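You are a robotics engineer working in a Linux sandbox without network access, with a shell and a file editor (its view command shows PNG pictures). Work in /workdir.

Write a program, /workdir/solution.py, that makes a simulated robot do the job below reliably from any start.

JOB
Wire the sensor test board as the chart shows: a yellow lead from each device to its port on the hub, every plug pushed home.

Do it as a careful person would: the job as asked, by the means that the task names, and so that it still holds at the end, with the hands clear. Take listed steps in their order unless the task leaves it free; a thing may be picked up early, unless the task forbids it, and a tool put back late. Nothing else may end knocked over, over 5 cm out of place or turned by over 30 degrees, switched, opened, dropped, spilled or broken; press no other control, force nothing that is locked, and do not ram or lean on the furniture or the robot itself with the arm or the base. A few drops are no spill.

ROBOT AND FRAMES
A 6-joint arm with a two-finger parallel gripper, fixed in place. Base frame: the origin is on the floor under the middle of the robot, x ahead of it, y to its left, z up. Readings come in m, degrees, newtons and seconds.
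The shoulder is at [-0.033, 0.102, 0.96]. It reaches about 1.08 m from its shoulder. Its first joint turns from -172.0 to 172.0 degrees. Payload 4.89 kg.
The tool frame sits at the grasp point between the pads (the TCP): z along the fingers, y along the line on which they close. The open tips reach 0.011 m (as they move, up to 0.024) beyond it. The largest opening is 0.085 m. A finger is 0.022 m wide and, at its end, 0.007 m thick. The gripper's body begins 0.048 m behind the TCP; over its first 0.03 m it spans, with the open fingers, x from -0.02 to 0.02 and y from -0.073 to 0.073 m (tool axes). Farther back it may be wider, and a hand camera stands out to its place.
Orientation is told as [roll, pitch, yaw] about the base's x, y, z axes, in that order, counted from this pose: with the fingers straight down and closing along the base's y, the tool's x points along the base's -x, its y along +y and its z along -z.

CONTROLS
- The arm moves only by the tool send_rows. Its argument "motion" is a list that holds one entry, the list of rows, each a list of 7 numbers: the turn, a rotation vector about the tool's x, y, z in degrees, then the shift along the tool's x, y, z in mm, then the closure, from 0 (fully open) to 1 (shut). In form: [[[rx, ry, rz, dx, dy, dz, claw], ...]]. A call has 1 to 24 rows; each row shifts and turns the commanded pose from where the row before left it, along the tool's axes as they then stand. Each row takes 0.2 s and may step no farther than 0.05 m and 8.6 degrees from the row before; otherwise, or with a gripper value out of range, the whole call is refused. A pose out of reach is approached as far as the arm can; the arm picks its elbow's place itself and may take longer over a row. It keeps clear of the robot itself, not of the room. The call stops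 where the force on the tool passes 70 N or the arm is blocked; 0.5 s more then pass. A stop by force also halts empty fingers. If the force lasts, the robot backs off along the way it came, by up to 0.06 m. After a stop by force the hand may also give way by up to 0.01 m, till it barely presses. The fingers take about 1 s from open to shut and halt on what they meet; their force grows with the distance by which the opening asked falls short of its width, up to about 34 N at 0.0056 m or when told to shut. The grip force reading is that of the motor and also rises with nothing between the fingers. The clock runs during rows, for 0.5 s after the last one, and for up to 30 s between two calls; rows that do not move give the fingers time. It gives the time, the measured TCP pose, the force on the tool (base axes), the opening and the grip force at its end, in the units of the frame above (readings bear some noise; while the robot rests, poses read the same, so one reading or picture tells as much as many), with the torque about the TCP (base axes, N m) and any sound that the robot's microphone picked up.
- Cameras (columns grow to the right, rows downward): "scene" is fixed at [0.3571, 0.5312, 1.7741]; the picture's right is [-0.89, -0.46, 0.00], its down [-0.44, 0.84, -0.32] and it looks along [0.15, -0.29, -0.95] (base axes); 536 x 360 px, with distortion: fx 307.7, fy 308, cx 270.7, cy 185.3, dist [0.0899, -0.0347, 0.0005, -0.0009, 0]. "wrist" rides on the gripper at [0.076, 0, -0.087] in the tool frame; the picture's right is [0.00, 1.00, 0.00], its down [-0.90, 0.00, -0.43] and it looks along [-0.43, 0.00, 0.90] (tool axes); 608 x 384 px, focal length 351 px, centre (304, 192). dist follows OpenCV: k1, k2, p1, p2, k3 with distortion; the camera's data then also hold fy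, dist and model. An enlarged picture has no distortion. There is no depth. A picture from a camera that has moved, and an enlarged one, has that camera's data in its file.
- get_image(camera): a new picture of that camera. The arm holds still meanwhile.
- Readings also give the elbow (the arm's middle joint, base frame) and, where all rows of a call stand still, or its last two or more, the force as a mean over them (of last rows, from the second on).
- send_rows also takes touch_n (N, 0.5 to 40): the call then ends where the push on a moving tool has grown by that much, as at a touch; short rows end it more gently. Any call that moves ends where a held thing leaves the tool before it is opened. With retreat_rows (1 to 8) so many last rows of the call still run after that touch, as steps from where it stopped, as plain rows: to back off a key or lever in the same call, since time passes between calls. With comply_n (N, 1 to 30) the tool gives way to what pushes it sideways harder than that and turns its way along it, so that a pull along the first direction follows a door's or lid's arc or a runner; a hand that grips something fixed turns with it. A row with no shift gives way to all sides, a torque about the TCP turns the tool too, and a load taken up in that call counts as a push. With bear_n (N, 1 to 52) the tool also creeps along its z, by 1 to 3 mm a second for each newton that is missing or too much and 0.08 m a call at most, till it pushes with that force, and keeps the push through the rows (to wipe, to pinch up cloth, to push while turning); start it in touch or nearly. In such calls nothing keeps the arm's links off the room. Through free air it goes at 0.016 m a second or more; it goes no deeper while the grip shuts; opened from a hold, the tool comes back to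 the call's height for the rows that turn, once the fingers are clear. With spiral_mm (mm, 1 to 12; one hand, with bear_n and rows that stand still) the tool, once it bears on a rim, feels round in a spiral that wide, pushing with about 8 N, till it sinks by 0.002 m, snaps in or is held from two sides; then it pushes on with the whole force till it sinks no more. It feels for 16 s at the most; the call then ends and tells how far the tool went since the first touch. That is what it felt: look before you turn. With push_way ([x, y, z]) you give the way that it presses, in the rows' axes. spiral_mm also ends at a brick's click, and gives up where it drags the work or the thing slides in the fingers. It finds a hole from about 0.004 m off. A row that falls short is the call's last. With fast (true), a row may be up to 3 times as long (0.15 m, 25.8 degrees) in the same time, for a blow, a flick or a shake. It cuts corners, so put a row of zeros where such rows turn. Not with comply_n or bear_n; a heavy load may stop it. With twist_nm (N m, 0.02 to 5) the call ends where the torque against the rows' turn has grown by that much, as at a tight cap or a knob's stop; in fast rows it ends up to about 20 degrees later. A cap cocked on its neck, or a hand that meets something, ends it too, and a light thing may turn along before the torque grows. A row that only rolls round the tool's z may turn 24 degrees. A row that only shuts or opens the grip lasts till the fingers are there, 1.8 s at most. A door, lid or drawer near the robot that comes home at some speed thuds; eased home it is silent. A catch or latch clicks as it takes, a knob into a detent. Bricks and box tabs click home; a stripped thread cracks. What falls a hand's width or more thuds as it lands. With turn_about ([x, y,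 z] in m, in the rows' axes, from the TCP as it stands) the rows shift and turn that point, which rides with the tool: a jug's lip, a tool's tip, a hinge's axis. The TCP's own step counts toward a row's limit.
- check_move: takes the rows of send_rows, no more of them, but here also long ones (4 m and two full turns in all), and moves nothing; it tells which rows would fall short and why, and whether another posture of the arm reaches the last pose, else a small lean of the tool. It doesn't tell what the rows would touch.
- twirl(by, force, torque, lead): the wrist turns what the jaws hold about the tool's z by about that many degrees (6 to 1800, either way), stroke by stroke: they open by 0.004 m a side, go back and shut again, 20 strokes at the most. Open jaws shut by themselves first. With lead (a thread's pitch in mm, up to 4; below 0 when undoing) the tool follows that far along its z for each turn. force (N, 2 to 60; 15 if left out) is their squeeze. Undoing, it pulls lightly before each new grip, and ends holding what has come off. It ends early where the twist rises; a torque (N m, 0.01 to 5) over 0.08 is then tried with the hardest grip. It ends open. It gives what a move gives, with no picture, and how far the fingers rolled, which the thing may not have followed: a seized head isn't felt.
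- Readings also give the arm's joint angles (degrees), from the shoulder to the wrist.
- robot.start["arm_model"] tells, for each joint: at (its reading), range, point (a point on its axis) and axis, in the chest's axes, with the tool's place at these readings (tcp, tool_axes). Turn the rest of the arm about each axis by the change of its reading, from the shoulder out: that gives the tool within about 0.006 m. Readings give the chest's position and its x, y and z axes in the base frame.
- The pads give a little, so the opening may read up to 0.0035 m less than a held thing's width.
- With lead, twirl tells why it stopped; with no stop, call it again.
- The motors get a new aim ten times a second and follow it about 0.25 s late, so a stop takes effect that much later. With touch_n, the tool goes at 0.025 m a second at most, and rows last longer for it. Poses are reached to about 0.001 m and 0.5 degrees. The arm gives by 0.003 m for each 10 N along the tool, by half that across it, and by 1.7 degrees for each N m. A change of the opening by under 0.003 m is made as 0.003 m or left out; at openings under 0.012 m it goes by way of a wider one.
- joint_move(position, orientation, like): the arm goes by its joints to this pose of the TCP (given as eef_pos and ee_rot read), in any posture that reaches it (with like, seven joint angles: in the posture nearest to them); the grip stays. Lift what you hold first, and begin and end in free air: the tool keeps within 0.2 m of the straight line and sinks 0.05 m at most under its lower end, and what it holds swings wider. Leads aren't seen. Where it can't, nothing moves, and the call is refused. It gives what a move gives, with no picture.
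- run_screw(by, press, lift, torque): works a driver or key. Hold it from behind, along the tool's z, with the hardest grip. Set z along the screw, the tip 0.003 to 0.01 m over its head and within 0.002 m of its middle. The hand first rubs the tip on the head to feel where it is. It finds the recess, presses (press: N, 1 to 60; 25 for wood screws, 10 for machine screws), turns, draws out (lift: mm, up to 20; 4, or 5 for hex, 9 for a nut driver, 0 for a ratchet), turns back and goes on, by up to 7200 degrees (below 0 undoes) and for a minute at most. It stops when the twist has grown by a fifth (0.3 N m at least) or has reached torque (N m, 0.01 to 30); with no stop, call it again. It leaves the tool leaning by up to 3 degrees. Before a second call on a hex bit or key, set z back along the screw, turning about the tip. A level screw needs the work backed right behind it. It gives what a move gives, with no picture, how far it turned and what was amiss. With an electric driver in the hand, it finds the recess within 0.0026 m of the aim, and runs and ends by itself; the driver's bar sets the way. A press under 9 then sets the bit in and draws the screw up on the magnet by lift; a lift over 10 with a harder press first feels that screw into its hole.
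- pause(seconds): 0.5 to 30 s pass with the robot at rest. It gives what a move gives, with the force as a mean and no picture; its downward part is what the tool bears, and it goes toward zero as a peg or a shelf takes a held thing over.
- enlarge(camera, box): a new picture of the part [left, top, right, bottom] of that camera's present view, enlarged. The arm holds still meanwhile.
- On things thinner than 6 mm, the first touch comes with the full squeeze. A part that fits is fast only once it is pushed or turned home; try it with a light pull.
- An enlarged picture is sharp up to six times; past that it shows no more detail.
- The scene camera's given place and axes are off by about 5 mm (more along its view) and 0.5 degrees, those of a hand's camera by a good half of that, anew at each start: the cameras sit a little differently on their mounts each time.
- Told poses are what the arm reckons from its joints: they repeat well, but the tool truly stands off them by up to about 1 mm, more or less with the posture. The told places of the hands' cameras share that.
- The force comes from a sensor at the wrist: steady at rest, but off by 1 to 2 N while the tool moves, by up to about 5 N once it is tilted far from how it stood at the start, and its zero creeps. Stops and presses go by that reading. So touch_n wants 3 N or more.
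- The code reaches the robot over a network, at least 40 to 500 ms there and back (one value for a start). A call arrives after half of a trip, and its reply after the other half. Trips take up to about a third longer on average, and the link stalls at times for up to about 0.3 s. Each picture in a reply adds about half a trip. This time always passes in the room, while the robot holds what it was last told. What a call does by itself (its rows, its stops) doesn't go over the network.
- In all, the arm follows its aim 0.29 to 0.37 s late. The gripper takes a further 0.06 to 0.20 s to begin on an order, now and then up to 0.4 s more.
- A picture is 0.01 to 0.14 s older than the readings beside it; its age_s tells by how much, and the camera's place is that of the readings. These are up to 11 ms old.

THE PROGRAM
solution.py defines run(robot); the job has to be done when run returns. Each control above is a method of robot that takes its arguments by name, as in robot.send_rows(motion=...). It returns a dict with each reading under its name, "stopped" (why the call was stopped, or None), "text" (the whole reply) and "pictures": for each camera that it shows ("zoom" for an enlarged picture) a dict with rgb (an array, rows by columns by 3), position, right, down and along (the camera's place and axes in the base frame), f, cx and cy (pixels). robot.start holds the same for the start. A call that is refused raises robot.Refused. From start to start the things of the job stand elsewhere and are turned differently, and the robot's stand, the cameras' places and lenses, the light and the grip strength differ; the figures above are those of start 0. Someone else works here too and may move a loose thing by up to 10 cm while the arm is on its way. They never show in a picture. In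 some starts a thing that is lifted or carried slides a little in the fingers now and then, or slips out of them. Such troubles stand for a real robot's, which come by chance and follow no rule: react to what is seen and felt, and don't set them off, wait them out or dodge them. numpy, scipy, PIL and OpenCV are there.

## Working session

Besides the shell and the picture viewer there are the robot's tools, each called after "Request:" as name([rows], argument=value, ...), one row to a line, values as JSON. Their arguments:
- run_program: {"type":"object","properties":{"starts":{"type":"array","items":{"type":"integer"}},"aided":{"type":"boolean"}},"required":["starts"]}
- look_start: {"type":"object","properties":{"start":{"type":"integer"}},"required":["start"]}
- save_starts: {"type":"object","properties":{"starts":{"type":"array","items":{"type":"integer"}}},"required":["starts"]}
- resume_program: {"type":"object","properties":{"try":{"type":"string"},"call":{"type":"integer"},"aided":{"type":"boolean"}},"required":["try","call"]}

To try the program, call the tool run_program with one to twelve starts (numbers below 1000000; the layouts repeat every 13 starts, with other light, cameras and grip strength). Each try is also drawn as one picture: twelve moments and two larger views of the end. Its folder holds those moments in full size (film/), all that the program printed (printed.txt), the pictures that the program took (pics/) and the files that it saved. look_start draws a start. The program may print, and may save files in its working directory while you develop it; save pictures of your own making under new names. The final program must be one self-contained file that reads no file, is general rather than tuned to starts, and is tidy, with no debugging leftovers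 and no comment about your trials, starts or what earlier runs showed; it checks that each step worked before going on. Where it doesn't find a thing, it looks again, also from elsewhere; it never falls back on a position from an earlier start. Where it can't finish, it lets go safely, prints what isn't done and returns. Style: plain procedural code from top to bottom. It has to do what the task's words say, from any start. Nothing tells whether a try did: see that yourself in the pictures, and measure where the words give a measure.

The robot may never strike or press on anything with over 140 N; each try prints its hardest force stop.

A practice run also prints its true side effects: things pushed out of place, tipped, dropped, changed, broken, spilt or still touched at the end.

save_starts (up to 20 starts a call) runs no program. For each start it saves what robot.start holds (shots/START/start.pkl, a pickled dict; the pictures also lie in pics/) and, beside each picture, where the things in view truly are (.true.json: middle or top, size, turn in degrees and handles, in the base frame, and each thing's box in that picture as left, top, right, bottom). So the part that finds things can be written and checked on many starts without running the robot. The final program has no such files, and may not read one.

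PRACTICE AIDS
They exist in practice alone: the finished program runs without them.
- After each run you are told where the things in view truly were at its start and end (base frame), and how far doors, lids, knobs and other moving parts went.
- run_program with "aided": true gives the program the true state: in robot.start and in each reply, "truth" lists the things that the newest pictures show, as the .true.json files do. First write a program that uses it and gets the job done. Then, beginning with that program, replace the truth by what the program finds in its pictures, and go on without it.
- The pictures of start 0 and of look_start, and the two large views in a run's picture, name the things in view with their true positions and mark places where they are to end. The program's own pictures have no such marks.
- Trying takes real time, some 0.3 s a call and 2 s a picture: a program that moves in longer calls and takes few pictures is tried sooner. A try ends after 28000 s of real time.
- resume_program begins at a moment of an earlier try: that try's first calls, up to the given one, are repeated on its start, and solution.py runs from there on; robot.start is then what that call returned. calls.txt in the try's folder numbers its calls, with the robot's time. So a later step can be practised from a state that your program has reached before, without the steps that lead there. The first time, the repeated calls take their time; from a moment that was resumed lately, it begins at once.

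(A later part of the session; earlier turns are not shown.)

Request:
run_program(starts=[9001,9002,9003,9004,9005,9006,9007,9008,9009,9010,9011,9012])

```text
start 9001: the program ran to its end; ended at 1333 s after 665 calls; force stops 0; side effects: none; picture: runs/047_start9001/film.png
truly, at the start (base frame, m): yellow lead middle [0.529, 0.626, 0.743]; yellow plug middle [0.493, 0.531, 0.747], turned -2.0 degrees; yellow plug middle [0.533, 0.525, 0.747], turned 162.0 degrees; yellow lead middle [0.617, 0.649, 0.743]; yellow plug middle [0.597, 0.546, 0.747], turned 21.0 degrees; yellow plug middle [0.626, 0.554, 0.747], turned 26.0 degrees; yellow lead middle [0.7, 0.598, 0.743]; yellow plug middle [0.688, 0.498, 0.747], turned 84.0 degrees; yellow plug middle [0.727, 0.499, 0.747], turned 158.0 degrees; yellow lead middle [0.792, 0.586, 0.743]; yellow plug middle [0.827, 0.491, 0.747], turned 38.0 degrees; yellow plug middle [0.861, 0.512, 0.747], turned -158.0 degrees; yellow lead middle [0.625, -0.099, 0.744]; yellow plug middle [0.553, -0.028, 0.747], turned 36.0 degrees; yellow plug middle [0.585, -0.004, 0.747], turned -1.0 degrees; yellow lead middle [0.653, -0.081, 0.744]
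truly, at the end (base frame, m): yellow lead middle [0.622, 0.274, 0.808]; yellow plug middle [0.695, 0.215, 0.792], turned -113.0 degrees; yellow plug middle [0.627, 0.326, 0.792], turned -71.0 degrees; yellow lead middle [0.612, 0.344, 0.828]; yellow plug middle [0.583, 0.326, 0.792], turned -54.0 degrees; yellow plug middle [0.695, 0.305, 0.792], turned 10.0 degrees; yellow lead middle [0.616, 0.334, 0.83]; yellow plug middle [0.627, 0.238, 0.793], turned -44.0 degrees; yellow plug middle [0.695, 0.395, 0.792], turned 17.0 degrees; yellow lead middle [0.573, 0.313, 0.829]; yellow plug middle [0.583, 0.282, 0.792], turned 50.0 degrees; yellow plug middle [0.515, 0.37, 0.792], turned 122.0 degrees; yellow lead middle [0.547, 0.185, 0.814]; yellow plug middle [0.583, 0.194, 0.792], turned -80.0 degrees; yellow plug middle [0.515, 0.26, 0.792], turned -72.0 degrees; yellow lead middle [0.603, 0.185, 0.812]

start 9002: the program ran to its end; ended at 1914 s after 889 calls; force stops 0; side effects: none; picture: runs/047_start9002/film.png
truly, at the start (base frame, m): yellow lead middle [0.512, 0.56, 0.743]; yellow plug middle [0.464, 0.47, 0.747], turned -9.0 degrees; yellow plug middle [0.502, 0.459, 0.747], turned 151.0 degrees; yellow lead middle [0.59, 0.62, 0.744]; yellow plug middle [0.553, 0.517, 0.747], turned 162.0 degrees; yellow plug middle [0.59, 0.527, 0.747], turned -179.0 degrees; yellow lead middle [0.643, 0.613, 0.744]; yellow plug middle [0.646, 0.513, 0.747], turned 14.0 degrees; yellow plug middle [0.683, 0.518, 0.747], turned 15.0 degrees; yellow lead middle [0.773, 0.571, 0.743]; yellow plug middle [0.729, 0.48, 0.747], turned -8.0 degrees; yellow plug middle [0.767, 0.47, 0.747], turned 157.0 degrees; yellow lead middle [0.527,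 -0.163, 0.743]; yellow plug middle [0.516, -0.061, 0.747], turned 3.0 degrees; yellow plug middle [0.556, -0.065, 0.747], turned 161.0 degrees; yellow lead middle [0.637, -0.132, 0.743]
truly, at the end (base frame, m): yellow lead middle [0.648, 0.246, 0.819]; yellow plug middle [0.645, 0.165, 0.792], turned -130.0 degrees; yellow plug middle [0.577, 0.276, 0.792], turned -102.0 degrees; yellow lead middle [0.572, 0.232, 0.815]; yellow plug middle [0.533, 0.276, 0.792], turned -107.0 degrees; yellow plug middle [0.645, 0.255, 0.792], turned 13.0 degrees; yellow lead middle [0.577, 0.265, 0.832]; yellow plug middle [0.577, 0.188, 0.792], turned 6.0 degrees; yellow plug middle [0.645, 0.346, 0.792], turned 50.0 degrees; yellow lead middle [0.513, 0.302, 0.806]; yellow plug middle [0.533, 0.232, 0.792], turned -129.0 degrees; yellow plug middle [0.465, 0.32, 0.792], turned -144.0 degrees; yellow lead middle [0.511, 0.131, 0.822]; yellow plug middle [0.533, 0.144, 0.792], turned -80.0 degrees; yellow plug middle [0.465, 0.21, 0.792], turned -79.0 degrees; yellow lead middle [0.555, 0.098, 0.821]
CLAMP: the plug is no longer where it was seen
CLAMP: the plug slipped out of the fingers
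NEST A: the plug cannot be gripped where it lies
NEST A: the lead's free plug was not found

start 9003: the program ran to its end; ended at 1073 s after 536 calls; force stops 0; side effects: none; picture: runs/047_start9003/film.png
truly, at the start (base frame, m): yellow lead middle [0.453, 0.705, 0.743]; yellow plug middle [0.421, 0.609, 0.747], turned -1.0 degrees; yellow plug middle [0.46, 0.604, 0.747], turned 163.0 degrees; yellow lead middle [0.581, 0.694, 0.745]; yellow plug middle [0.52, 0.611, 0.747], turned 154.0 degrees; yellow plug middle [0.557, 0.596, 0.747], turned 162.0 degrees; yellow lead middle [0.608, 0.643, 0.743]; yellow plug middle [0.6, 0.542, 0.747], turned 16.0 degrees; yellow plug middle [0.639, 0.546, 0.747], turned 176.0 degrees; yellow lead middle [0.741, 0.687, 0.743]; yellow plug middle [0.687, 0.601, 0.747], turned -14.0 degrees; yellow plug middle [0.725, 0.587, 0.747], turned 150.0 degrees; yellow lead middle [0.437, -0.04, 0.743]; yellow plug middle [0.426, 0.062, 0.747], turned 3.0 degrees; yellow plug middle [0.466, 0.058, 0.747], turned 161.0 degrees; yellow lead middle [0.592, -0.082, 0.743]
truly, at the end (base frame, m): yellow lead middle [0.591, 0.351, 0.825]; yellow plug middle [0.527, 0.376, 0.792], turned -74.0 degrees; yellow plug middle [0.595, 0.265, 0.793], turned -58.0 degrees; yellow lead middle [0.541, 0.407, 0.811]; yellow plug middle [0.483, 0.376, 0.792], turned -110.0 degrees; yellow plug middle [0.595, 0.355, 0.792], turned 97.0 degrees; yellow lead middle [0.517, 0.384, 0.822]; yellow plug middle [0.527, 0.288, 0.792], turned -43.0 degrees; yellow plug middle [0.595, 0.445, 0.792], turned 120.0 degrees; yellow lead middle [0.454, 0.392, 0.801]; yellow plug middle [0.483, 0.332, 0.792], turned -127.0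 degrees; yellow plug middle [0.415, 0.42, 0.792], turned -150.0 degrees; yellow lead middle [0.56, 0.238, 0.818]; yellow plug middle [0.595, 0.175, 0.792], turned 179.0 degrees; yellow plug middle [0.483, 0.287, 0.792], turned -82.0 degrees; yellow lead middle [0.469, 0.235, 0.834]

start 9004: the program ran to its end; ended at 1082 s after 542 calls; force stops 0; side effects: none; picture: runs/047_start9004/film.png
truly, at the start (base frame, m): yellow lead middle [0.403, 0.503, 0.743]; yellow plug middle [0.366, 0.408, 0.747], turned -3.0 degrees; yellow plug middle [0.405, 0.401, 0.747], turned 161.0 degrees; yellow lead middle [0.559, 0.496, 0.743]; yellow plug middle [0.499, 0.413, 0.747], turned -18.0 degrees; yellow plug middle [0.536, 0.397, 0.747], turned 147.0 degrees; yellow lead middle [0.642, 0.517, 0.743]; yellow plug middle [0.594, 0.427, 0.747], turned -10.0 degrees; yellow plug middle [0.632, 0.415, 0.747], turned 154.0 degrees; yellow lead middle [0.725, 0.503, 0.743]; yellow plug middle [0.682, 0.411, 0.747], turned -7.0 degrees; yellow plug middle [0.721, 0.401, 0.747], turned 157.0 degrees; yellow lead middle [0.414, -0.193, 0.743]; yellow plug middle [0.388, -0.094, 0.747], turned 12.0 degrees; yellow plug middle [0.428, -0.091, 0.747], turned 170.0 degrees; yellow lead middle [0.496, -0.239, 0.743]
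truly, at the end (base frame, m): yellow lead middle [0.601, 0.205, 0.836]; yellow plug middle [0.595, 0.294, 0.792], turned 56.0 degrees; yellow plug middle [0.527, 0.138, 0.792], turned -134.0 degrees; yellow lead middle [0.589, 0.184, 0.832]; yellow plug middle [0.527, 0.226, 0.792], turned -81.0 degrees; yellow plug middle [0.595, 0.115, 0.792], turned -23.0 degrees; yellow lead middle [0.524, 0.174, 0.808]; yellow plug middle [0.483, 0.226, 0.792], turned -121.0 degrees; yellow plug middle [0.595, 0.205, 0.792], turned 25.0 degrees; yellow lead middle [0.48, 0.251, 0.864]; yellow plug middle [0.483, 0.182, 0.792], turned -124.0 degrees; yellow plug middle [0.415, 0.27, 0.792], turned -82.0 degrees; yellow lead middle [0.565, 0.09, 0.82]; yellow plug middle [0.595, 0.025, 0.792], turned 167.0 degrees; yellow plug middle [0.483, 0.138, 0.792], turned -83.0 degrees; yellow lead middle [0.453, 0.08, 0.832]

start 9005: the program ran to its end; ended at 3377 s after 1289 calls; force stops 0; side effects: none; picture: runs/047_start9005/film.png
truly, at the start (base frame, m): yellow lead middle [0.456, 0.632, 0.743]; yellow plug middle [0.475, 0.532, 0.747], turned 29.0 degrees; yellow plug middle [0.512, 0.547, 0.747], turned -167.0 degrees; yellow lead middle [0.619, 0.64, 0.744]; yellow plug middle [0.565, 0.553, 0.747], turned 23.0 degrees; yellow plug middle [0.603, 0.54, 0.747], turned -113.0 degrees; yellow lead middle [0.656, 0.612, 0.744]; yellow plug middle [0.646, 0.51, 0.747], turned -175.0 degrees; yellow plug middle [0.686, 0.515, 0.747], turned -175.0 degrees; yellow lead middle [0.734, 0.661, 0.743]; yellow plug middle [0.738, 0.559, 0.747], turned 20.0 degrees; yellow plug middle [0.777, 0.568, 0.747], turned -175.0 degrees; yellow lead middle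 [0.481, -0.106, 0.743]; yellow plug middle [0.434, -0.016, 0.747], turned 25.0 degrees; yellow plug middle [0.472, -0.004, 0.747], turned 72.0 degrees; yellow lead middle [0.538, -0.083, 0.743]
truly, at the end (base frame, m): yellow lead middle [0.643, 0.274, 0.821]; yellow plug middle [0.645, 0.215, 0.792], turned -113.0 degrees; yellow lead middle [0.635, 0.321, 0.84]; yellow plug middle [0.645, 0.396, 0.792], turned 91.0 degrees; yellow plug middle [0.577, 0.238, 0.792], turned -44.0 degrees; yellow lead middle [0.61, 0.303, 0.816]; yellow plug middle [0.533, 0.326, 0.792], turned -106.0 degrees; yellow lead middle [0.465, 0.306, 0.814]; yellow plug middle [0.465, 0.371, 0.792], turned 162.0 degrees; yellow lead middle [0.605, 0.186, 0.816]; yellow plug middle [0.645, 0.125, 0.792], turned -175.0 degrees; yellow plug middle [0.533, 0.238, 0.792], turned -87.0 degrees; yellow lead middle [0.562, -0.071, 0.744]; yellow plug middle [0.513, 0.019, 0.747], turned 32.0 degrees; yellow plug middle [0.53, 0.021, 0.747], turned 22.0 degrees; yellow lead middle [0.515, 0.182, 0.836]
CLAMP: the plug was missed
CLAMP: the plug was missed
CLAMP: the plug was missed
CLAMP: the plug was missed
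CLAMP: the plug was missed
CLAMP: the plug was missed
CLAMP: the plug was missed
CLAMP: the plug was missed
CLAMP: the plug was missed
CLAMP: the plug was missed
CLAMP: the plug was missed
CLAMP: the plug was missed
CLAMP: the plug was missed
CLAMP: the plug was missed
CLAMP: the plug was missed
CLAMP: the plug was missed
CLAMP: the plug was missed
CLAMP: the plug was missed
CLAMP: the plug was missed
CLAMP: the plug was missed
Not done: the lead of CLAMP

start 9006: the program ran to its end; ended at 1007 s after 520 calls; force stops 0; side effects: none; picture: runs/047_start9006/film.png
truly, at the start (base frame, m): yellow lead middle [0.447, 0.63, 0.743]; yellow plug middle [0.462, 0.53, 0.747], turned 28.0 degrees; yellow plug middle [0.499, 0.543, 0.747], turned -168.0 degrees; yellow lead middle [0.639, 0.656, 0.743]; yellow plug middle [0.594, 0.564, 0.747], turned -8.0 degrees; yellow plug middle [0.632, 0.554, 0.747], turned 156.0 degrees; yellow lead middle [0.783, 0.503, 0.743]; yellow plug middle [0.811, 0.405, 0.747], turned 38.0 degrees; yellow plug middle [0.847, 0.424, 0.747], turned -166.0 degrees; yellow lead middle [0.756, 0.635, 0.743]; yellow plug middle [0.781, 0.536, 0.747], turned 32.0 degrees; yellow plug middle [0.819, 0.555, 0.747], turned -164.0 degrees; yellow lead middle [0.559, -0.129, 0.743]; yellow plug middle [0.538, -0.029, 0.747], turned 9.0 degrees; yellow plug middle [0.578, -0.029, 0.747], turned 167.0 degrees; yellow lead middle [0.661, -0.072, 0.743]
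truly, at the end (base frame, m): yellow lead middle [0.618, 0.273, 0.807]; yellow plug middle [0.695, 0.215, 0.792], turned -113.0 degrees; yellow plug middle [0.627, 0.326, 0.792], turned -69.0 degrees; yellow lead middle [0.639, 0.353, 0.805]; yellow plug middle [0.583, 0.326, 0.792], turned -108.0 degrees; yellow plug middle [0.695, 0.305, 0.792], turned 98.0 degrees; yellow lead middle [0.685, 0.307, 0.861]; yellow plug middle [0.695, 0.394, 0.792], turned 72.0 degrees; yellow plug middle [0.627, 0.238, 0.792], turned -41.0 degrees; yellow lead middle [0.582, 0.351, 0.863]; yellow plug middle [0.583, 0.282, 0.792], turned -141.0 degrees; yellow plug middle [0.515, 0.37, 0.792], turned -74.0 degrees; yellow lead middle [0.536, 0.177, 0.813]; yellow plug middle [0.515, 0.26, 0.792], turned 0.0 degrees; yellow plug middle [0.583, 0.194, 0.792], turned -72.0 degrees; yellow lead middle [0.606, 0.148, 0.824]

start 9007: the program ran to its end; ended at 1031 s after 533 calls; force stops 0; side effects: none; picture: runs/047_start9007/film.png
truly, at the start (base frame, m): yellow lead middle [0.455, 0.565, 0.743]; yellow plug middle [0.46, 0.464, 0.747], turned 21.0 degrees; yellow plug middle [0.499, 0.474, 0.747], turned -175.0 degrees; yellow lead middle [0.557, 0.567, 0.743]; yellow plug middle [0.546, 0.466, 0.747], turned 12.0 degrees; yellow plug middle [0.586, 0.47, 0.747], turned 176.0 degrees; yellow lead middle [0.689, 0.573, 0.743]; yellow plug middle [0.629, 0.491, 0.747], turned -18.0 degrees; yellow plug middle [0.665, 0.474, 0.747], turned 146.0 degrees; yellow lead middle [0.769, 0.582, 0.743]; yellow plug middle [0.72, 0.493, 0.747], turned -11.0 degrees; yellow plug middle [0.757, 0.481, 0.747], turned 153.0 degrees; yellow lead middle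 [0.56, -0.144, 0.743]; yellow plug middle [0.496, -0.064, 0.747], turned 36.0 degrees; yellow plug middle [0.532, -0.046, 0.747], turned -166.0 degrees; yellow lead middle [0.656, -0.14, 0.743]
truly, at the end (base frame, m): yellow lead middle [0.644, 0.22, 0.834]; yellow plug middle [0.645, 0.165, 0.792], turned -113.0 degrees; yellow plug middle [0.577, 0.276, 0.792], turned -80.0 degrees; yellow lead middle [0.624, 0.267, 0.822]; yellow plug middle [0.533, 0.276, 0.792], turned -110.0 degrees; yellow plug middle [0.645, 0.255, 0.792], turned 160.0 degrees; yellow lead middle [0.571, 0.278, 0.809]; yellow plug middle [0.577, 0.188, 0.792], turned -48.0 degrees; yellow plug middle [0.645, 0.345, 0.792], turned 110.0 degrees; yellow lead middle [0.5, 0.293, 0.799]; yellow plug middle [0.533, 0.232, 0.792], turned -126.0 degrees; yellow plug middle [0.465, 0.32, 0.792], turned -179.0 degrees; yellow lead middle [0.613, 0.138, 0.822]; yellow plug middle [0.533, 0.188, 0.792], turned -80.0 degrees; yellow lead middle [0.519, 0.132, 0.855]; yellow plug middle [0.533, 0.143, 0.793], turned -68.0 degrees

start 9008: the program ran to its end; ended at 1014 s after 515 calls; force stops 0; side effects: none; picture: runs/047_start9008/film.png
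truly, at the start (base frame, m): yellow lead middle [0.432, 0.673, 0.743]; yellow plug middle [0.426, 0.571, 0.747], turned 14.0 degrees; yellow plug middle [0.465, 0.577, 0.747], turned 179.0 degrees; yellow lead middle [0.544, 0.652, 0.743]; yellow plug middle [0.546, 0.55, 0.747], turned 19.0 degrees; yellow plug middle [0.585, 0.559, 0.747], turned -176.0 degrees; yellow lead middle [0.635, 0.649, 0.743]; yellow plug middle [0.625, 0.548, 0.747], turned 12.0 degrees; yellow plug middle [0.664, 0.552, 0.747], turned 176.0 degrees; yellow lead middle [0.784, 0.659, 0.743]; yellow plug middle [0.75, 0.564, 0.747], turned -2.0 degrees; yellow plug middle [0.789, 0.558, 0.747], turned 162.0 degrees; yellow lead middle [0.498, -0.048, 0.743]; yellow plug middle [0.486, 0.054, 0.747], turned 4.0 degrees; yellow plug middle [0.526, 0.051, 0.747], turned 162.0 degrees; yellow lead middle [0.598, -0.022, 0.743]
truly, at the end (base frame, m): yellow lead middle [0.579, 0.334, 0.824]; yellow plug middle [0.645, 0.265, 0.792], turned -116.0 degrees; yellow plug middle [0.577, 0.376, 0.792], turned -70.0 degrees; yellow lead middle [0.623, 0.367, 0.818]; yellow plug middle [0.534, 0.376, 0.792], turned -108.0 degrees; yellow plug middle [0.645, 0.355, 0.792], turned 156.0 degrees; yellow lead middle [0.571, 0.375, 0.809]; yellow plug middle [0.577, 0.288, 0.792], turned -40.0 degrees; yellow plug middle [0.645, 0.445, 0.792], turned 121.0 degrees; yellow lead middle [0.51, 0.403, 0.806]; yellow plug middle [0.533, 0.332, 0.792], turned -126.0 degrees; yellow plug middle [0.465, 0.42, 0.792], turned -157.0 degrees; yellow lead middle [0.487, 0.225, 0.814]; yellow plug middle [0.466, 0.309, 0.793], turned -1.0 degrees; yellow plug middle [0.533, 0.244, 0.792], turned -71.0 degrees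; yellow lead middle [0.556, 0.198, 0.825]

start 9009: the program ran to its end; ended at 1057 s after 518 calls; force stops 0; side effects: none; picture: runs/047_start9009/film.png
truly, at the start (base frame, m): yellow lead middle [0.498, 0.583, 0.743]; yellow plug middle [0.48, 0.483, 0.747], turned 8.0 degrees; yellow plug middle [0.52, 0.483, 0.747], turned 172.0 degrees; yellow lead middle [0.587, 0.556, 0.743]; yellow plug middle [0.556, 0.459, 0.747], turned 0.0 degrees; yellow plug middle [0.596, 0.454, 0.747], turned 165.0 degrees; yellow lead middle [0.689, 0.566, 0.743]; yellow plug middle [0.644, 0.475, 0.747], turned -9.0 degrees; yellow plug middle [0.682, 0.465, 0.747], turned 156.0 degrees; yellow lead middle [0.813, 0.547, 0.743]; yellow plug middle [0.767, 0.456, 0.747], turned -9.0 degrees; yellow plug middle [0.805, 0.446, 0.747], turned 155.0 degrees; yellow lead middle [0.517, -0.128, 0.743]; yellow plug middle [0.517, -0.026, 0.747], turned -3.0 degrees; yellow plug middle [0.556, -0.033, 0.747], turned 155.0 degrees; yellow lead middle [0.604, -0.138, 0.743]
truly, at the end (base frame, m): yellow lead middle [0.652, 0.24, 0.826]; yellow plug middle [0.645, 0.165, 0.792], turned -88.0 degrees; yellow plug middle [0.577, 0.276, 0.792], turned -89.0 degrees; yellow lead middle [0.576, 0.295, 0.848]; yellow plug middle [0.533, 0.276, 0.792], turned -111.0 degrees; yellow plug middle [0.645, 0.255, 0.792], turned 26.0 degrees; yellow lead middle [0.571, 0.275, 0.809]; yellow plug middle [0.577, 0.188, 0.792], turned -33.0 degrees; yellow plug middle [0.645, 0.345, 0.792], turned 113.0 degrees; yellow lead middle [0.504, 0.294, 0.8]; yellow plug middle [0.533, 0.232, 0.792], turned -131.0 degrees; yellow plug middle [0.465, 0.32, 0.792],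 turned -164.0 degrees; yellow lead middle [0.472, 0.143, 0.826]; yellow plug middle [0.533, 0.144, 0.793], turned -81.0 degrees; yellow plug middle [0.465, 0.209, 0.793], turned 153.0 degrees; yellow lead middle [0.556, 0.1, 0.831]

start 9010: the program ran to its end; ended at 1207 s after 541 calls; force stops 0; side effects: none; picture: runs/047_start9010/film.png
truly, at the start (base frame, m): yellow lead middle [0.573, 0.546, 0.743]; yellow plug middle [0.592, 0.446, 0.747], turned 29.0 degrees; yellow plug middle [0.629, 0.461, 0.747], turned -167.0 degrees; yellow lead middle [0.684, 0.577, 0.743]; yellow plug middle [0.709, 0.479, 0.747], turned 32.0 degrees; yellow plug middle [0.745, 0.496, 0.747], turned -163.0 degrees; yellow lead middle [0.915, 0.49, 0.743]; yellow plug middle [0.914, 0.388, 0.747], turned 17.0 degrees; yellow plug middle [0.953, 0.396, 0.747], turned -178.0 degrees; yellow lead middle [0.812, 0.545, 0.743]; yellow plug middle [0.786, 0.447, 0.747], turned 3.0 degrees; yellow plug middle [0.826, 0.444, 0.747], turned 167.0 degrees; yellow lead middle [0.575, -0.136, 0.743]; yellow plug middle [0.606, -0.039, 0.747], turned -20.0 degrees; yellow plug middle [0.641, -0.058, 0.747], turned 138.0 degrees; yellow lead middle [0.78, -0.168, 0.745]
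truly, at the end (base frame, m): yellow lead middle [0.746, 0.306, 0.82]; yellow plug middle [0.795, 0.255, 0.792], turned -65.0 degrees; yellow plug middle [0.683, 0.276, 0.792], turned -112.0 degrees; yellow lead middle [0.797, 0.244, 0.83]; yellow plug middle [0.728, 0.276, 0.793], turned -80.0 degrees; yellow plug middle [0.795, 0.165, 0.792], turned -43.0 degrees; yellow lead middle [0.656, 0.295, 0.8]; yellow plug middle [0.683, 0.232, 0.792], turned -128.0 degrees; yellow plug middle [0.615, 0.32, 0.792], turned -157.0 degrees; yellow lead middle [0.721, 0.275, 0.81]; yellow plug middle [0.727, 0.188, 0.792], turned -39.0 degrees; yellow plug middle [0.795, 0.344, 0.792], turned 118.0 degrees; yellow lead middle [0.637, 0.127, 0.812]; yellow plug middle [0.615, 0.21, 0.792], turned 0.0 degrees; yellow plug middle [0.683, 0.144, 0.792], turned -71.0 degrees; yellow lead middle [0.648, 0.185, 0.815]

start 9011: the program ran to its end; ended at 1039 s after 555 calls; force stops 0; side effects: none; picture: runs/047_start9011/film.png
truly, at the start (base frame, m): yellow lead middle [0.496, 0.655, 0.743]; yellow plug middle [0.494, 0.554, 0.747], turned 17.0 degrees; yellow plug middle [0.533, 0.561, 0.747], turned -179.0 degrees; yellow lead middle [0.611, 0.664, 0.743]; yellow plug middle [0.599, 0.563, 0.747], turned 11.0 degrees; yellow plug middle [0.639, 0.567, 0.747], turned 176.0 degrees; yellow lead middle [0.678, 0.658, 0.743]; yellow plug middle [0.68, 0.556, 0.747], turned 19.0 degrees; yellow plug middle [0.719, 0.565, 0.747], turned -177.0 degrees; yellow lead middle [0.771, 0.649, 0.743]; yellow plug middle [0.754, 0.549, 0.747], turned 8.0 degrees; yellow plug middle [0.794, 0.55, 0.747], turned 173.0 degrees; yellow lead middle [0.494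, -0.042, 0.743]; yellow plug middle [0.525, 0.055, 0.747], turned -21.0 degrees; yellow plug middle [0.561, 0.036, 0.747], turned 137.0 degrees; yellow lead middle [0.639, -0.025, 0.743]
truly, at the end (base frame, m): yellow lead middle [0.621, 0.323, 0.81]; yellow plug middle [0.695, 0.265, 0.792], turned -113.0 degrees; yellow plug middle [0.627, 0.376, 0.792], turned -75.0 degrees; yellow lead middle [0.633, 0.415, 0.825]; yellow plug middle [0.583, 0.376, 0.792], turned -58.0 degrees; yellow plug middle [0.695, 0.355, 0.792], turned 16.0 degrees; yellow lead middle [0.629, 0.385, 0.831]; yellow plug middle [0.628, 0.288, 0.792], turned -121.0 degrees; yellow plug middle [0.695, 0.445, 0.792], turned 137.0 degrees; yellow lead middle [0.562, 0.402, 0.805]; yellow plug middle [0.583, 0.332, 0.792], turned -125.0 degrees; yellow plug middle [0.515, 0.42, 0.792], turned -157.0 degrees; yellow lead middle [0.532, 0.227, 0.806]; yellow plug middle [0.515, 0.31, 0.792], turned -1.0 degrees; yellow plug middle [0.583, 0.244, 0.792], turned -70.0 degrees; yellow lead middle [0.605, 0.197, 0.828]

start 9012: the program ran to its end; ended at 999 s after 536 calls; force stops 0; side effects: none; picture: runs/047_start9012/film.png
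truly, at the start (base frame, m): yellow lead middle [0.513, 0.546, 0.743]; yellow plug middle [0.545, 0.45, 0.747], turned 36.0 degrees; yellow plug middle [0.58, 0.469, 0.747], turned -160.0 degrees; yellow lead middle [0.653, 0.593, 0.743]; yellow plug middle [0.657, 0.491, 0.747], turned 20.0 degrees; yellow plug middle [0.696, 0.5, 0.747], turned -176.0 degrees; yellow lead middle [0.76, 0.541, 0.743]; yellow plug middle [0.743, 0.44, 0.747], turned 8.0 degrees; yellow plug middle [0.783, 0.441, 0.747], turned 173.0 degrees; yellow lead middle [0.877, 0.563, 0.743]; yellow plug middle [0.88, 0.461, 0.747], turned 20.0 degrees; yellow plug middle [0.919, 0.47, 0.747], turned -176.0 degrees; yellow lead middle [0.649, -0.154, 0.743]; yellow plug middle [0.624, -0.055, 0.747], turned 12.0 degrees; yellow plug middle [0.664, -0.053, 0.747], turned 169.0 degrees; yellow lead middle [0.709, -0.16, 0.743]
truly, at the end (base frame, m): yellow lead middle [0.7, 0.306, 0.82]; yellow plug middle [0.745, 0.255, 0.792], turned -65.0 degrees; yellow plug middle [0.633, 0.276, 0.792], turned -112.0 degrees; yellow lead middle [0.73, 0.238, 0.835]; yellow plug middle [0.678, 0.276, 0.793], turned -81.0 degrees; yellow plug middle [0.745, 0.165, 0.792], turned -21.0 degrees; yellow lead middle [0.672, 0.275, 0.813]; yellow plug middle [0.677, 0.188, 0.792], turned -40.0 degrees; yellow plug middle [0.745, 0.345, 0.792], turned 136.0 degrees; yellow lead middle [0.612, 0.302, 0.805]; yellow plug middle [0.633, 0.232, 0.792], turned -128.0 degrees; yellow plug middle [0.566, 0.32, 0.792], turned -154.0 degrees; yellow lead middle [0.616, 0.133, 0.833]; yellow plug middle [0.633, 0.144, 0.792], turned -76.0 degrees; yellow plug middle [0.565, 0.21, 0.792], turned -75.0 degrees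; yellow lead middle [0.654, 0.097, 0.828]
```

```bash
cd /workdir && ls runs/047_start9005 && ls runs/047_start9005/pics | wc -l && ls runs/047_start9005/pics | grep png | tail -30 | tr '\n' ' '; head -5 runs/047_start9005/calls.txt; cat mont.py
```

```text
calls.txt
film
film.png
pics
printed.txt
solution.py
900
894_zoom.png 896_zoom.png 898_zoom.png 912_zoom.png 914_zoom.png 925_zoom.png 927_zoom.png 936_zoom.png 937_zoom.png 940_zoom.png 942_zoom.png 944_zoom.png 946_zoom.png 948_zoom.png 950_zoom.png 955_zoom.png 957_zoom.png 966_zoom.png 967_zoom.png 969_zoom.png 971_zoom.png 973_zoom.png 975_zoom.png 987_zoom.png 989_zoom.png 991_zoom.png 993_zoom.png 995_zoom.png 997_zoom.png 999_zoom.png 1 3.5 s send_rows
2 3.9 s enlarge
3 5.9 s enlarge
4 9.9 s send_rows
5 10.4 s enlarge
import sys
from PIL import Image, ImageDraw
def mont(files,out,cols=2,scale=1.0):
    ims=[Image.open(f).convert('RGB') for f in files]
    w=int(max(i.width for i in ims)*scale);h=int(max(i.height for i in ims)*scale)
    W=Image.new('RGB',(w*cols,h*((len(ims)+cols-1)//cols)))
    for k,i in enumerate(ims):
        i=i.resize((int(i.width*scale),int(i.height*scale)),Image.LANCZOS)
        ImageDraw.Draw(i).text((2,2),files[k].split('/')[-1],fill=(255,0,255))
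        W.paste(i,(w*(k%cols),h*(k//cols)))
    W.save(out)
if __name__=='__main__': mont(sys.argv[4:],sys.argv[1],int(sys.argv[2]),float(sys.argv[3]))
```

View /workdir/runs/047_start9005/film.png

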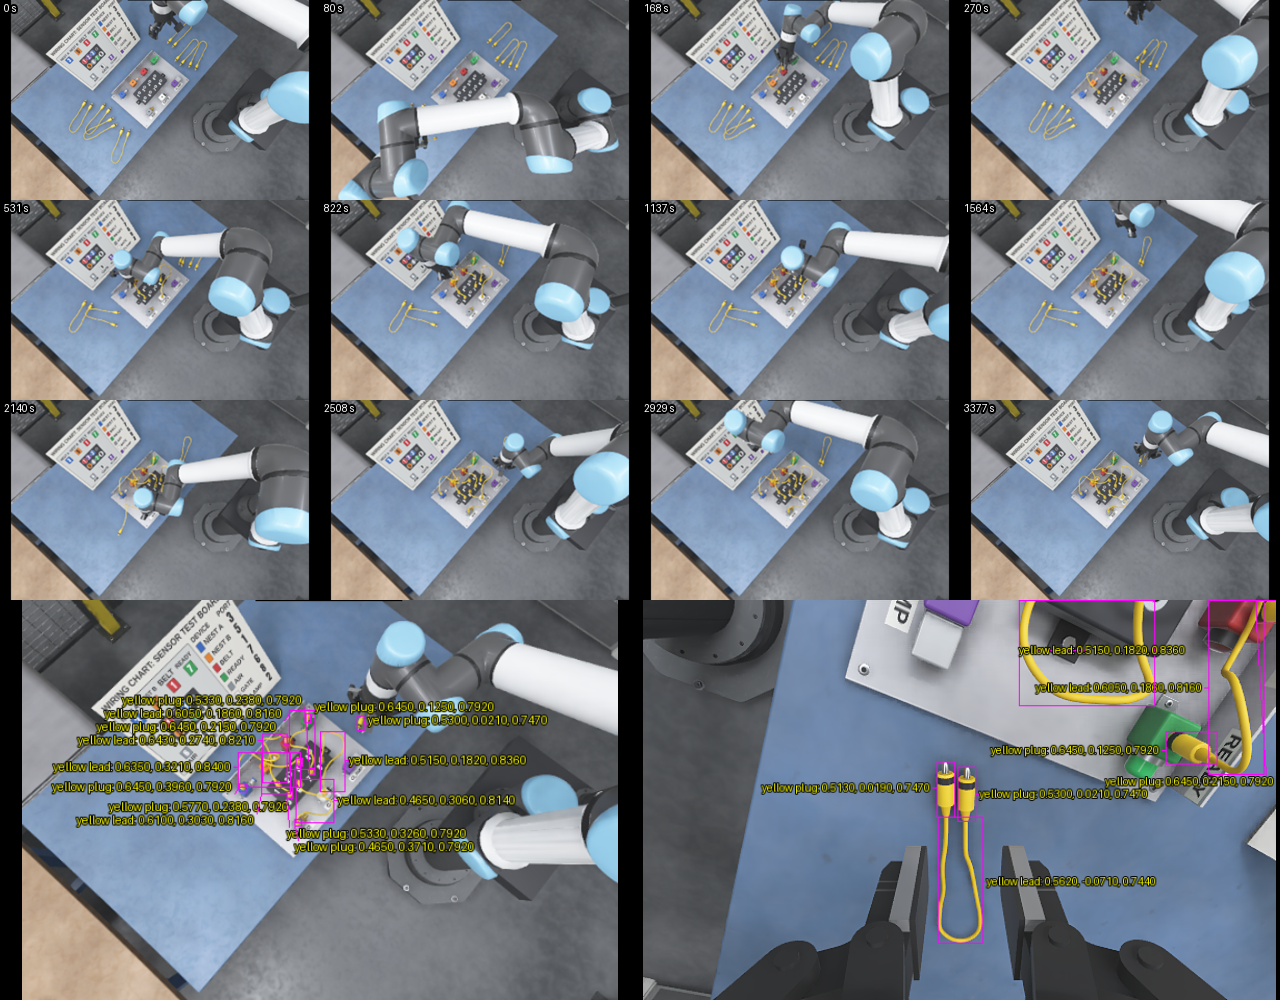

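```bash
cd /workdir && sed -n 560,720p runs/047_start9005/calls.txt | awk '{printf "%s:%s:%s ", $1,$2,substr($4,1,4)}'; echo; tail -40 runs/047_start9005/calls.txt | awk '{printf "%s:%s:%s ", $1,$2,substr($4,1,4)}'; ls runs/047_start9005/pics | grep png | sort -n | tail -14 | tr '\n' ' '; python3 mont.py v/m.png 3 1.0 $(ls runs/047_start9005/pics | grep png | sort -n | tail -9 | sed 's#^#runs/047_start9005/pics/#')
```

```text
560:1372.1:send 561:1372.5:enla 562:1375.2:send 563:1375.7:enla 564:1383.0:send 565:1383.4:enla 566:1384.1:enla 567:1388.9:send 568:1389.5:enla 569:1391.9:send 570:1392.4:enla 571:1399.0:send 572:1399.5:enla 573:1401.7:send 574:1402.2:enla 575:1404.1:send 576:1405.6:send 577:1407.5:send 578:1408.8:send 579:1410.9:send 580:1412.4:send 581:1418.1:send 582:1423.5:send 583:1427.6:send 584:1431.7:send 585:1432.2:enla 586:1434.8:send 587:1435.3:enla 588:1444.1:send 589:1444.5:enla 590:1447.1:send 591:1447.5:enla 592:1457.2:send 593:1457.7:enla 594:1460.4:send 595:1460.8:enla 596:1469.0:send 597:1469.5:enla 598:1472.2:send 599:1472.6:enla 600:1485.5:send 601:1489.2:send 602:1489.6:enla 603:1492.3:send 604:1492.8:enla 605:1500.2:send 606:1500.6:enla 607:1503.5:send 608:1503.9:enla 609:1513.6:send 610:1514.0:enla 611:1514.8:enla 612:1520.9:send 613:1521.4:enla 614:1523.8:send 615:1524.3:enla 616:1531.8:send 617:1532.2:enla 618:1534.4:send 619:1534.9:enla 620:1536.8:send 621:1538.3:send 622:1540.1:send 623:1541.3:send 624:1543.2:send 625:1544.7:send 626:1550.3:send 627:1555.8:send 628:1560.9:send 629:1561.3:enla 630:1564.0:send 631:1564.5:enla 632:1570.3:send 633:1570.8:enla 634:1573.5:send 635:1574.0:enla 636:1585.4:send 637:1585.9:enla 638:1588.7:send 639:1589.1:enla 640:1599.4:send 641:1603.1:send 642:1603.5:enla 643:1606.2:send 644:1606.7:enla 645:1614.6:send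 646:1615.1:enla 647:1617.8:send 648:1618.2:enla 649:1628.2:send 650:1628.7:enla 651:1629.4:enla 652:1635.6:send 653:1636.1:enla 654:1638.7:send 655:1639.1:enla 656:1646.3:send 657:1646.8:enla 658:1649.0:send 659:1649.4:enla 660:1651.4:send 661:1652.9:send 662:1654.8:send 663:1656.0:send 664:1658.1:send 665:1663.5:send 666:1669.0:send 667:1672.6:send 668:1676.1:send 669:1676.6:enla 670:1679.3:send 671:1679.8:enla 672:1685.3:send 673:1685.8:enla 674:1688.5:send 675:1689.0:enla 676:1697.4:send 677:1697.8:enla 678:1700.7:send 679:1701.2:enla 680:1710.5:send 681:1714.1:send 682:1714.6:enla 683:1717.3:send 684:1717.8:enla 685:1725.9:send 686:1726.4:enla 687:1729.1:send 688:1729.5:enla 689:1738.3:send 690:1738.8:enla 691:1739.5:enla 692:1745.4:send 693:1745.9:enla 694:1748.4:send 695:1748.9:enla 696:1756.6:send 697:1757.0:enla 698:1759.2:send 699:1759.8:enla 700:1761.7:send 701:1763.2:send 702:1764.9:send 703:1766.2:send 704:1768.5:send 705:1774.1:send 706:1779.7:send 707:1783.5:send 708:1787.2:send 709:1787.7:enla 710:1788.3:enla 711:1795.5:send 712:1796.0:enla 713:1798.5:send 714:1799.0:enla 715:1803.0:send 716:1803.4:enla 717:1805.6:send 718:1806.1:enla 719:1808.1:send 720:1810.0:send 
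1250:3271.1:send 1251:3271.5:enla 1252:3274.2:send 1253:3274.7:enla 1254:3279.4:send 1255:3279.8:enla 1256:3282.5:send 1257:3282.9:enla 1258:3290.6:send 1259:3291.1:enla 1260:3293.8:send 1261:3294.3:enla 1262:3303.8:send 1263:3307.5:send 1264:3308.0:enla 1265:3310.7:send 1266:3311.1:enla 1267:3320.4:send 1268:3320.8:enla 1269:3323.6:send 1270:3324.0:enla 1271:3335.9:send 1272:3336.4:enla 1273:3337.2:enla 1274:3342.5:send 1275:3343.0:enla 1276:3345.5:send 1277:3345.9:enla 1278:3352.7:send 1279:3353.1:enla 1280:3355.3:send 1281:3355.7:enla 1282:3357.8:send 1283:3359.3:send 1284:3360.9:send 1285:3362.2:send 1286:3363.9:send 1287:3365.3:send 1288:3371.0:send 1289:3376.5:send 1333_zoom.png 1335_zoom.png 1337_zoom.png 1339_zoom.png 1342_zoom.png 1344_zoom.png 1346_zoom.png 1348_zoom.png 1350_zoom.png 1351_zoom.png 1353_zoom.png 1355_zoom.png 1357_zoom.png 1359_zoom.png 
```

View /workdir/v/m.png

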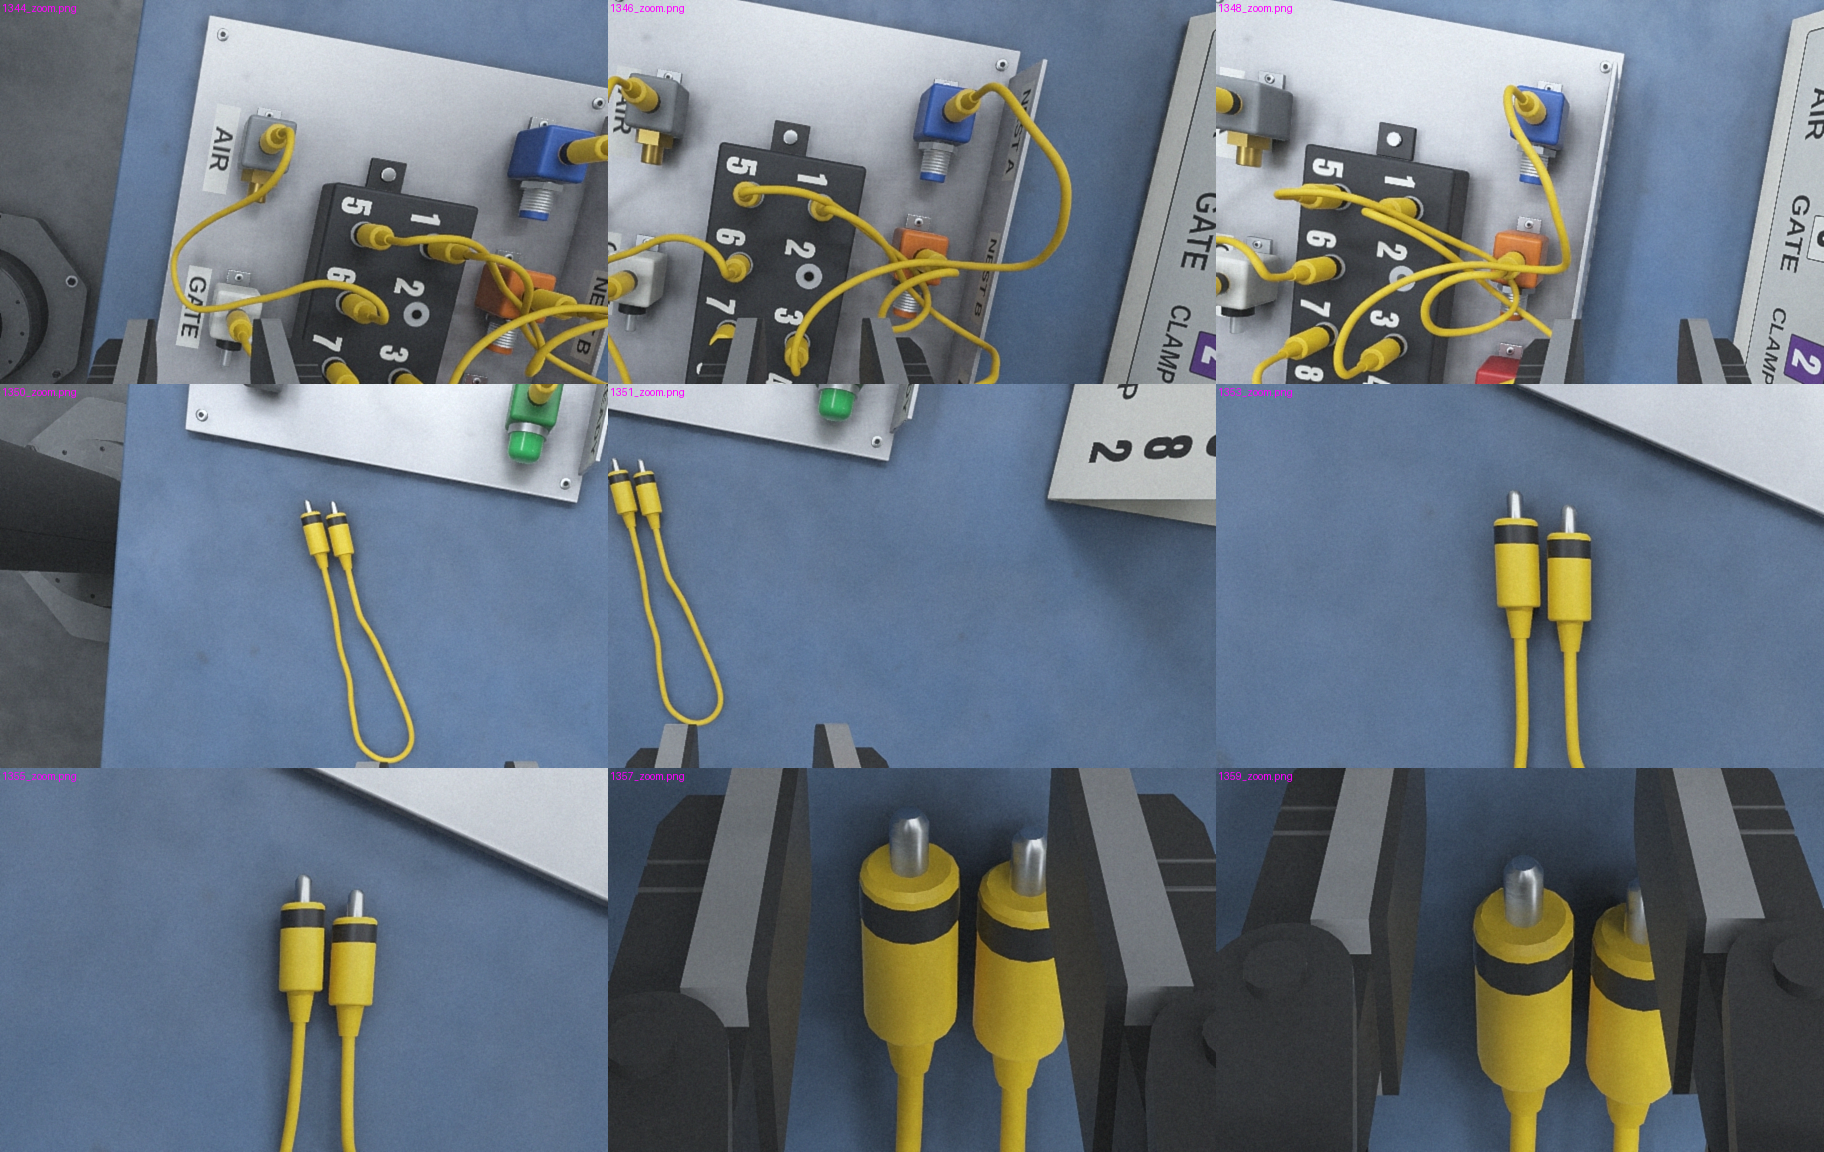

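```bash
cd /workdir && ls runs/047_start9005/pics | grep png | sort -n | awk -F_ '$1>380 && $1<640' | tr '\n' ' '; echo; sed -n 395,560p runs/047_start9005/calls.txt | awk '{printf "%s:%s:%s ", $1,$2,substr($4,1,4)}'; cat runs/047_start9005/pics/1359_zoom.json | head -c 900
```

```text
384_zoom.png 387_zoom.png 389_zoom.png 391_zoom.png 393_zoom.png 395_zoom.png 397_zoom.png 399_zoom.png 403_zoom.png 405_zoom.png 407_zoom.png 409_zoom.png 411_zoom.png 412_zoom.png 414_zoom.png 416_zoom.png 418_zoom.png 421_zoom.png 430_zoom.png 432_zoom.png 434_zoom.png 436_zoom.png 439_zoom.png 441_zoom.png 444_zoom.png 446_zoom.png 448_zoom.png 450_zoom.png 452_zoom.png 453_zoom.png 455_zoom.png 457_zoom.png 460_zoom.png 462_zoom.png 473_zoom.png 475_zoom.png 477_zoom.png 479_zoom.png 481_zoom.png 484_zoom.png 487_zoom.png 489_zoom.png 491_zoom.png 493_zoom.png 495_zoom.png 496_zoom.png 498_zoom.png 500_zoom.png 502_zoom.png 504_zoom.png 516_zoom.png 518_zoom.png 520_zoom.png 522_zoom.png 524_zoom.png 526_zoom.png 529_zoom.png 531_zoom.png 534_zoom.png 536_zoom.png 538_zoom.png 540_zoom.png 542_zoom.png 543_zoom.png 545_zoom.png 547_zoom.png 549_zoom.png 551_zoom.png 562_zoom.png 564_zoom.png 566_zoom.png 568_zoom.png 570_zoom.png 572_zoom.png 575_zoom.png 578_zoom.png 580_zoom.png 582_zoom.png 584_zoom.png 585_zoom.png 587_zoom.png 589_zoom.png 591_zoom.png 593_zoom.png 604_zoom.png 607_zoom.png 609_zoom.png 611_zoom.png 613_zoom.png 615_zoom.png 618_zoom.png 620_zoom.png 622_zoom.png 624_zoom.png 626_zoom.png 627_zoom.png 629_zoom.png 631_zoom.png 634_zoom.png 636_zoom.png 
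395:942.0:send 396:942.4:enla 397:951.2:send 398:951.7:enla 399:952.4:enla 400:957.5:send 401:958.0:enla 402:960.5:send 403:960.9:enla 404:967.0:send 405:967.4:enla 406:969.7:send 407:970.1:enla 408:972.1:send 409:973.6:send 410:975.3:send 411:976.5:send 412:978.2:send 413:979.6:send 414:985.3:send 415:990.7:send 416:994.3:send 417:997.8:send 418:998.2:enla 419:1000.9:send 420:1001.4:enla 421:1006.1:send 422:1006.6:enla 423:1009.2:send 424:1009.8:enla 425:1016.4:send 426:1016.8:enla 427:1019.6:send 428:1020.0:enla 429:1027.7:send 430:1031.3:send 431:1031.8:enla 432:1034.5:send 433:1035.0:enla 434:1040.9:send 435:1041.3:enla 436:1044.0:send 437:1044.5:enla 438:1051.7:send 439:1052.1:enla 440:1052.8:enla 441:1057.9:send 442:1058.3:enla 443:1060.8:send 444:1061.3:enla 445:1067.7:send 446:1068.2:enla 447:1070.3:send 448:1070.8:enla 449:1072.7:send 450:1074.2:send 451:1075.8:send 452:1077.1:send 453:1079.0:send 454:1080.5:send 455:1086.1:send 456:1091.6:send 457:1095.7:send 458:1099.8:send 459:1100.3:enla 460:1103.0:send 461:1103.5:enla 462:1113.2:send 463:1113.7:enla 464:1116.2:send 465:1116.7:enla 466:1125.4:send 467:1125.9:enla 468:1128.6:send 469:1129.0:enla 470:1137.1:send 471:1137.6:enla 472:1140.3:send 473:1140.8:enla 474:1150.4:send 475:1154.1:send 476:1154.6:enla 477:1157.3:send 478:1157.7:enla 479:1164.0:send 480:1164.5:enla 481:1167.2:send 482:1167.7:enla 483:1175.4:send 484:1175.9:enla 485:1176.6:enla 486:1182.4:send 487:1182.9:enla 488:1185.3:send 489:1185.8:enla 490:1191.8:send 491:1192.2:enla 492:1194.3:send 493:1194.8:enla 494:1196.8:send 495:1198.2:send 496:1199.9:send 497:1201.2:send 498:1203.0:send 499:1204.5:send 500:1210.3:send 501:1215.8:send 502:1220.8:send 503:1221.2:enla 504:1224.0:send 505:1224.5:enla 506:1229.4:send 507:1229.8:enla 508:1232.5:send 509:1233.0:enla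 510:1242.5:send 511:1243.0:enla 512:1245.7:send 513:1246.2:enla 514:1255.4:send 515:1259.1:send 516:1259.6:enla 517:1262.3:send 518:1262.8:enla 519:1268.9:send 520:1269.3:enla 521:1272.0:send 522:1272.5:enla 523:1280.7:send 524:1281.2:enla 525:1282.0:enla 526:1287.2:send 527:1287.6:enla 528:1290.3:send 529:1290.8:enla 530:1297.5:send 531:1297.9:enla 532:1300.0:send 533:1300.5:enla 534:1302.5:send 535:1304.0:send 536:1305.8:send 537:1307.1:send 538:1308.9:send 539:1310.4:send 540:1316.1:send 541:1321.5:send 542:1325.2:send 543:1328.6:send 544:1329.1:enla 545:1331.7:send 546:1332.2:enla 547:1337.1:send 548:1337.6:enla 549:1340.3:send 550:1340.7:enla 551:1347.5:send 552:1348.0:enla 553:1350.7:send 554:1351.2:enla 555:1358.8:send 556:1362.5:send 557:1362.9:enla 558:1365.7:send 559:1366.2:enla 560:1372.1:send {"position": [0.4564, 0.1262, 0.8642], "right": [0.9197, 0.3832, 0.0847], "down": [0.314, -0.848, 0.427], "along": [0.2356, -0.3661, -0.9002], "f": 1060.6, "cx": 299.5, "cy": -196.5, "age_s": 0.099}
```

```bash
cd /workdir && python3 mont.py v/m.png 4 0.7 $(for n in 411 414 416 418 421 430 452 457 460 462 473 495 502 504 516 542 549 551 591 593; do echo runs/047_start9005/pics/${n}_zoom.png; done)
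```

```text
(no output)
```

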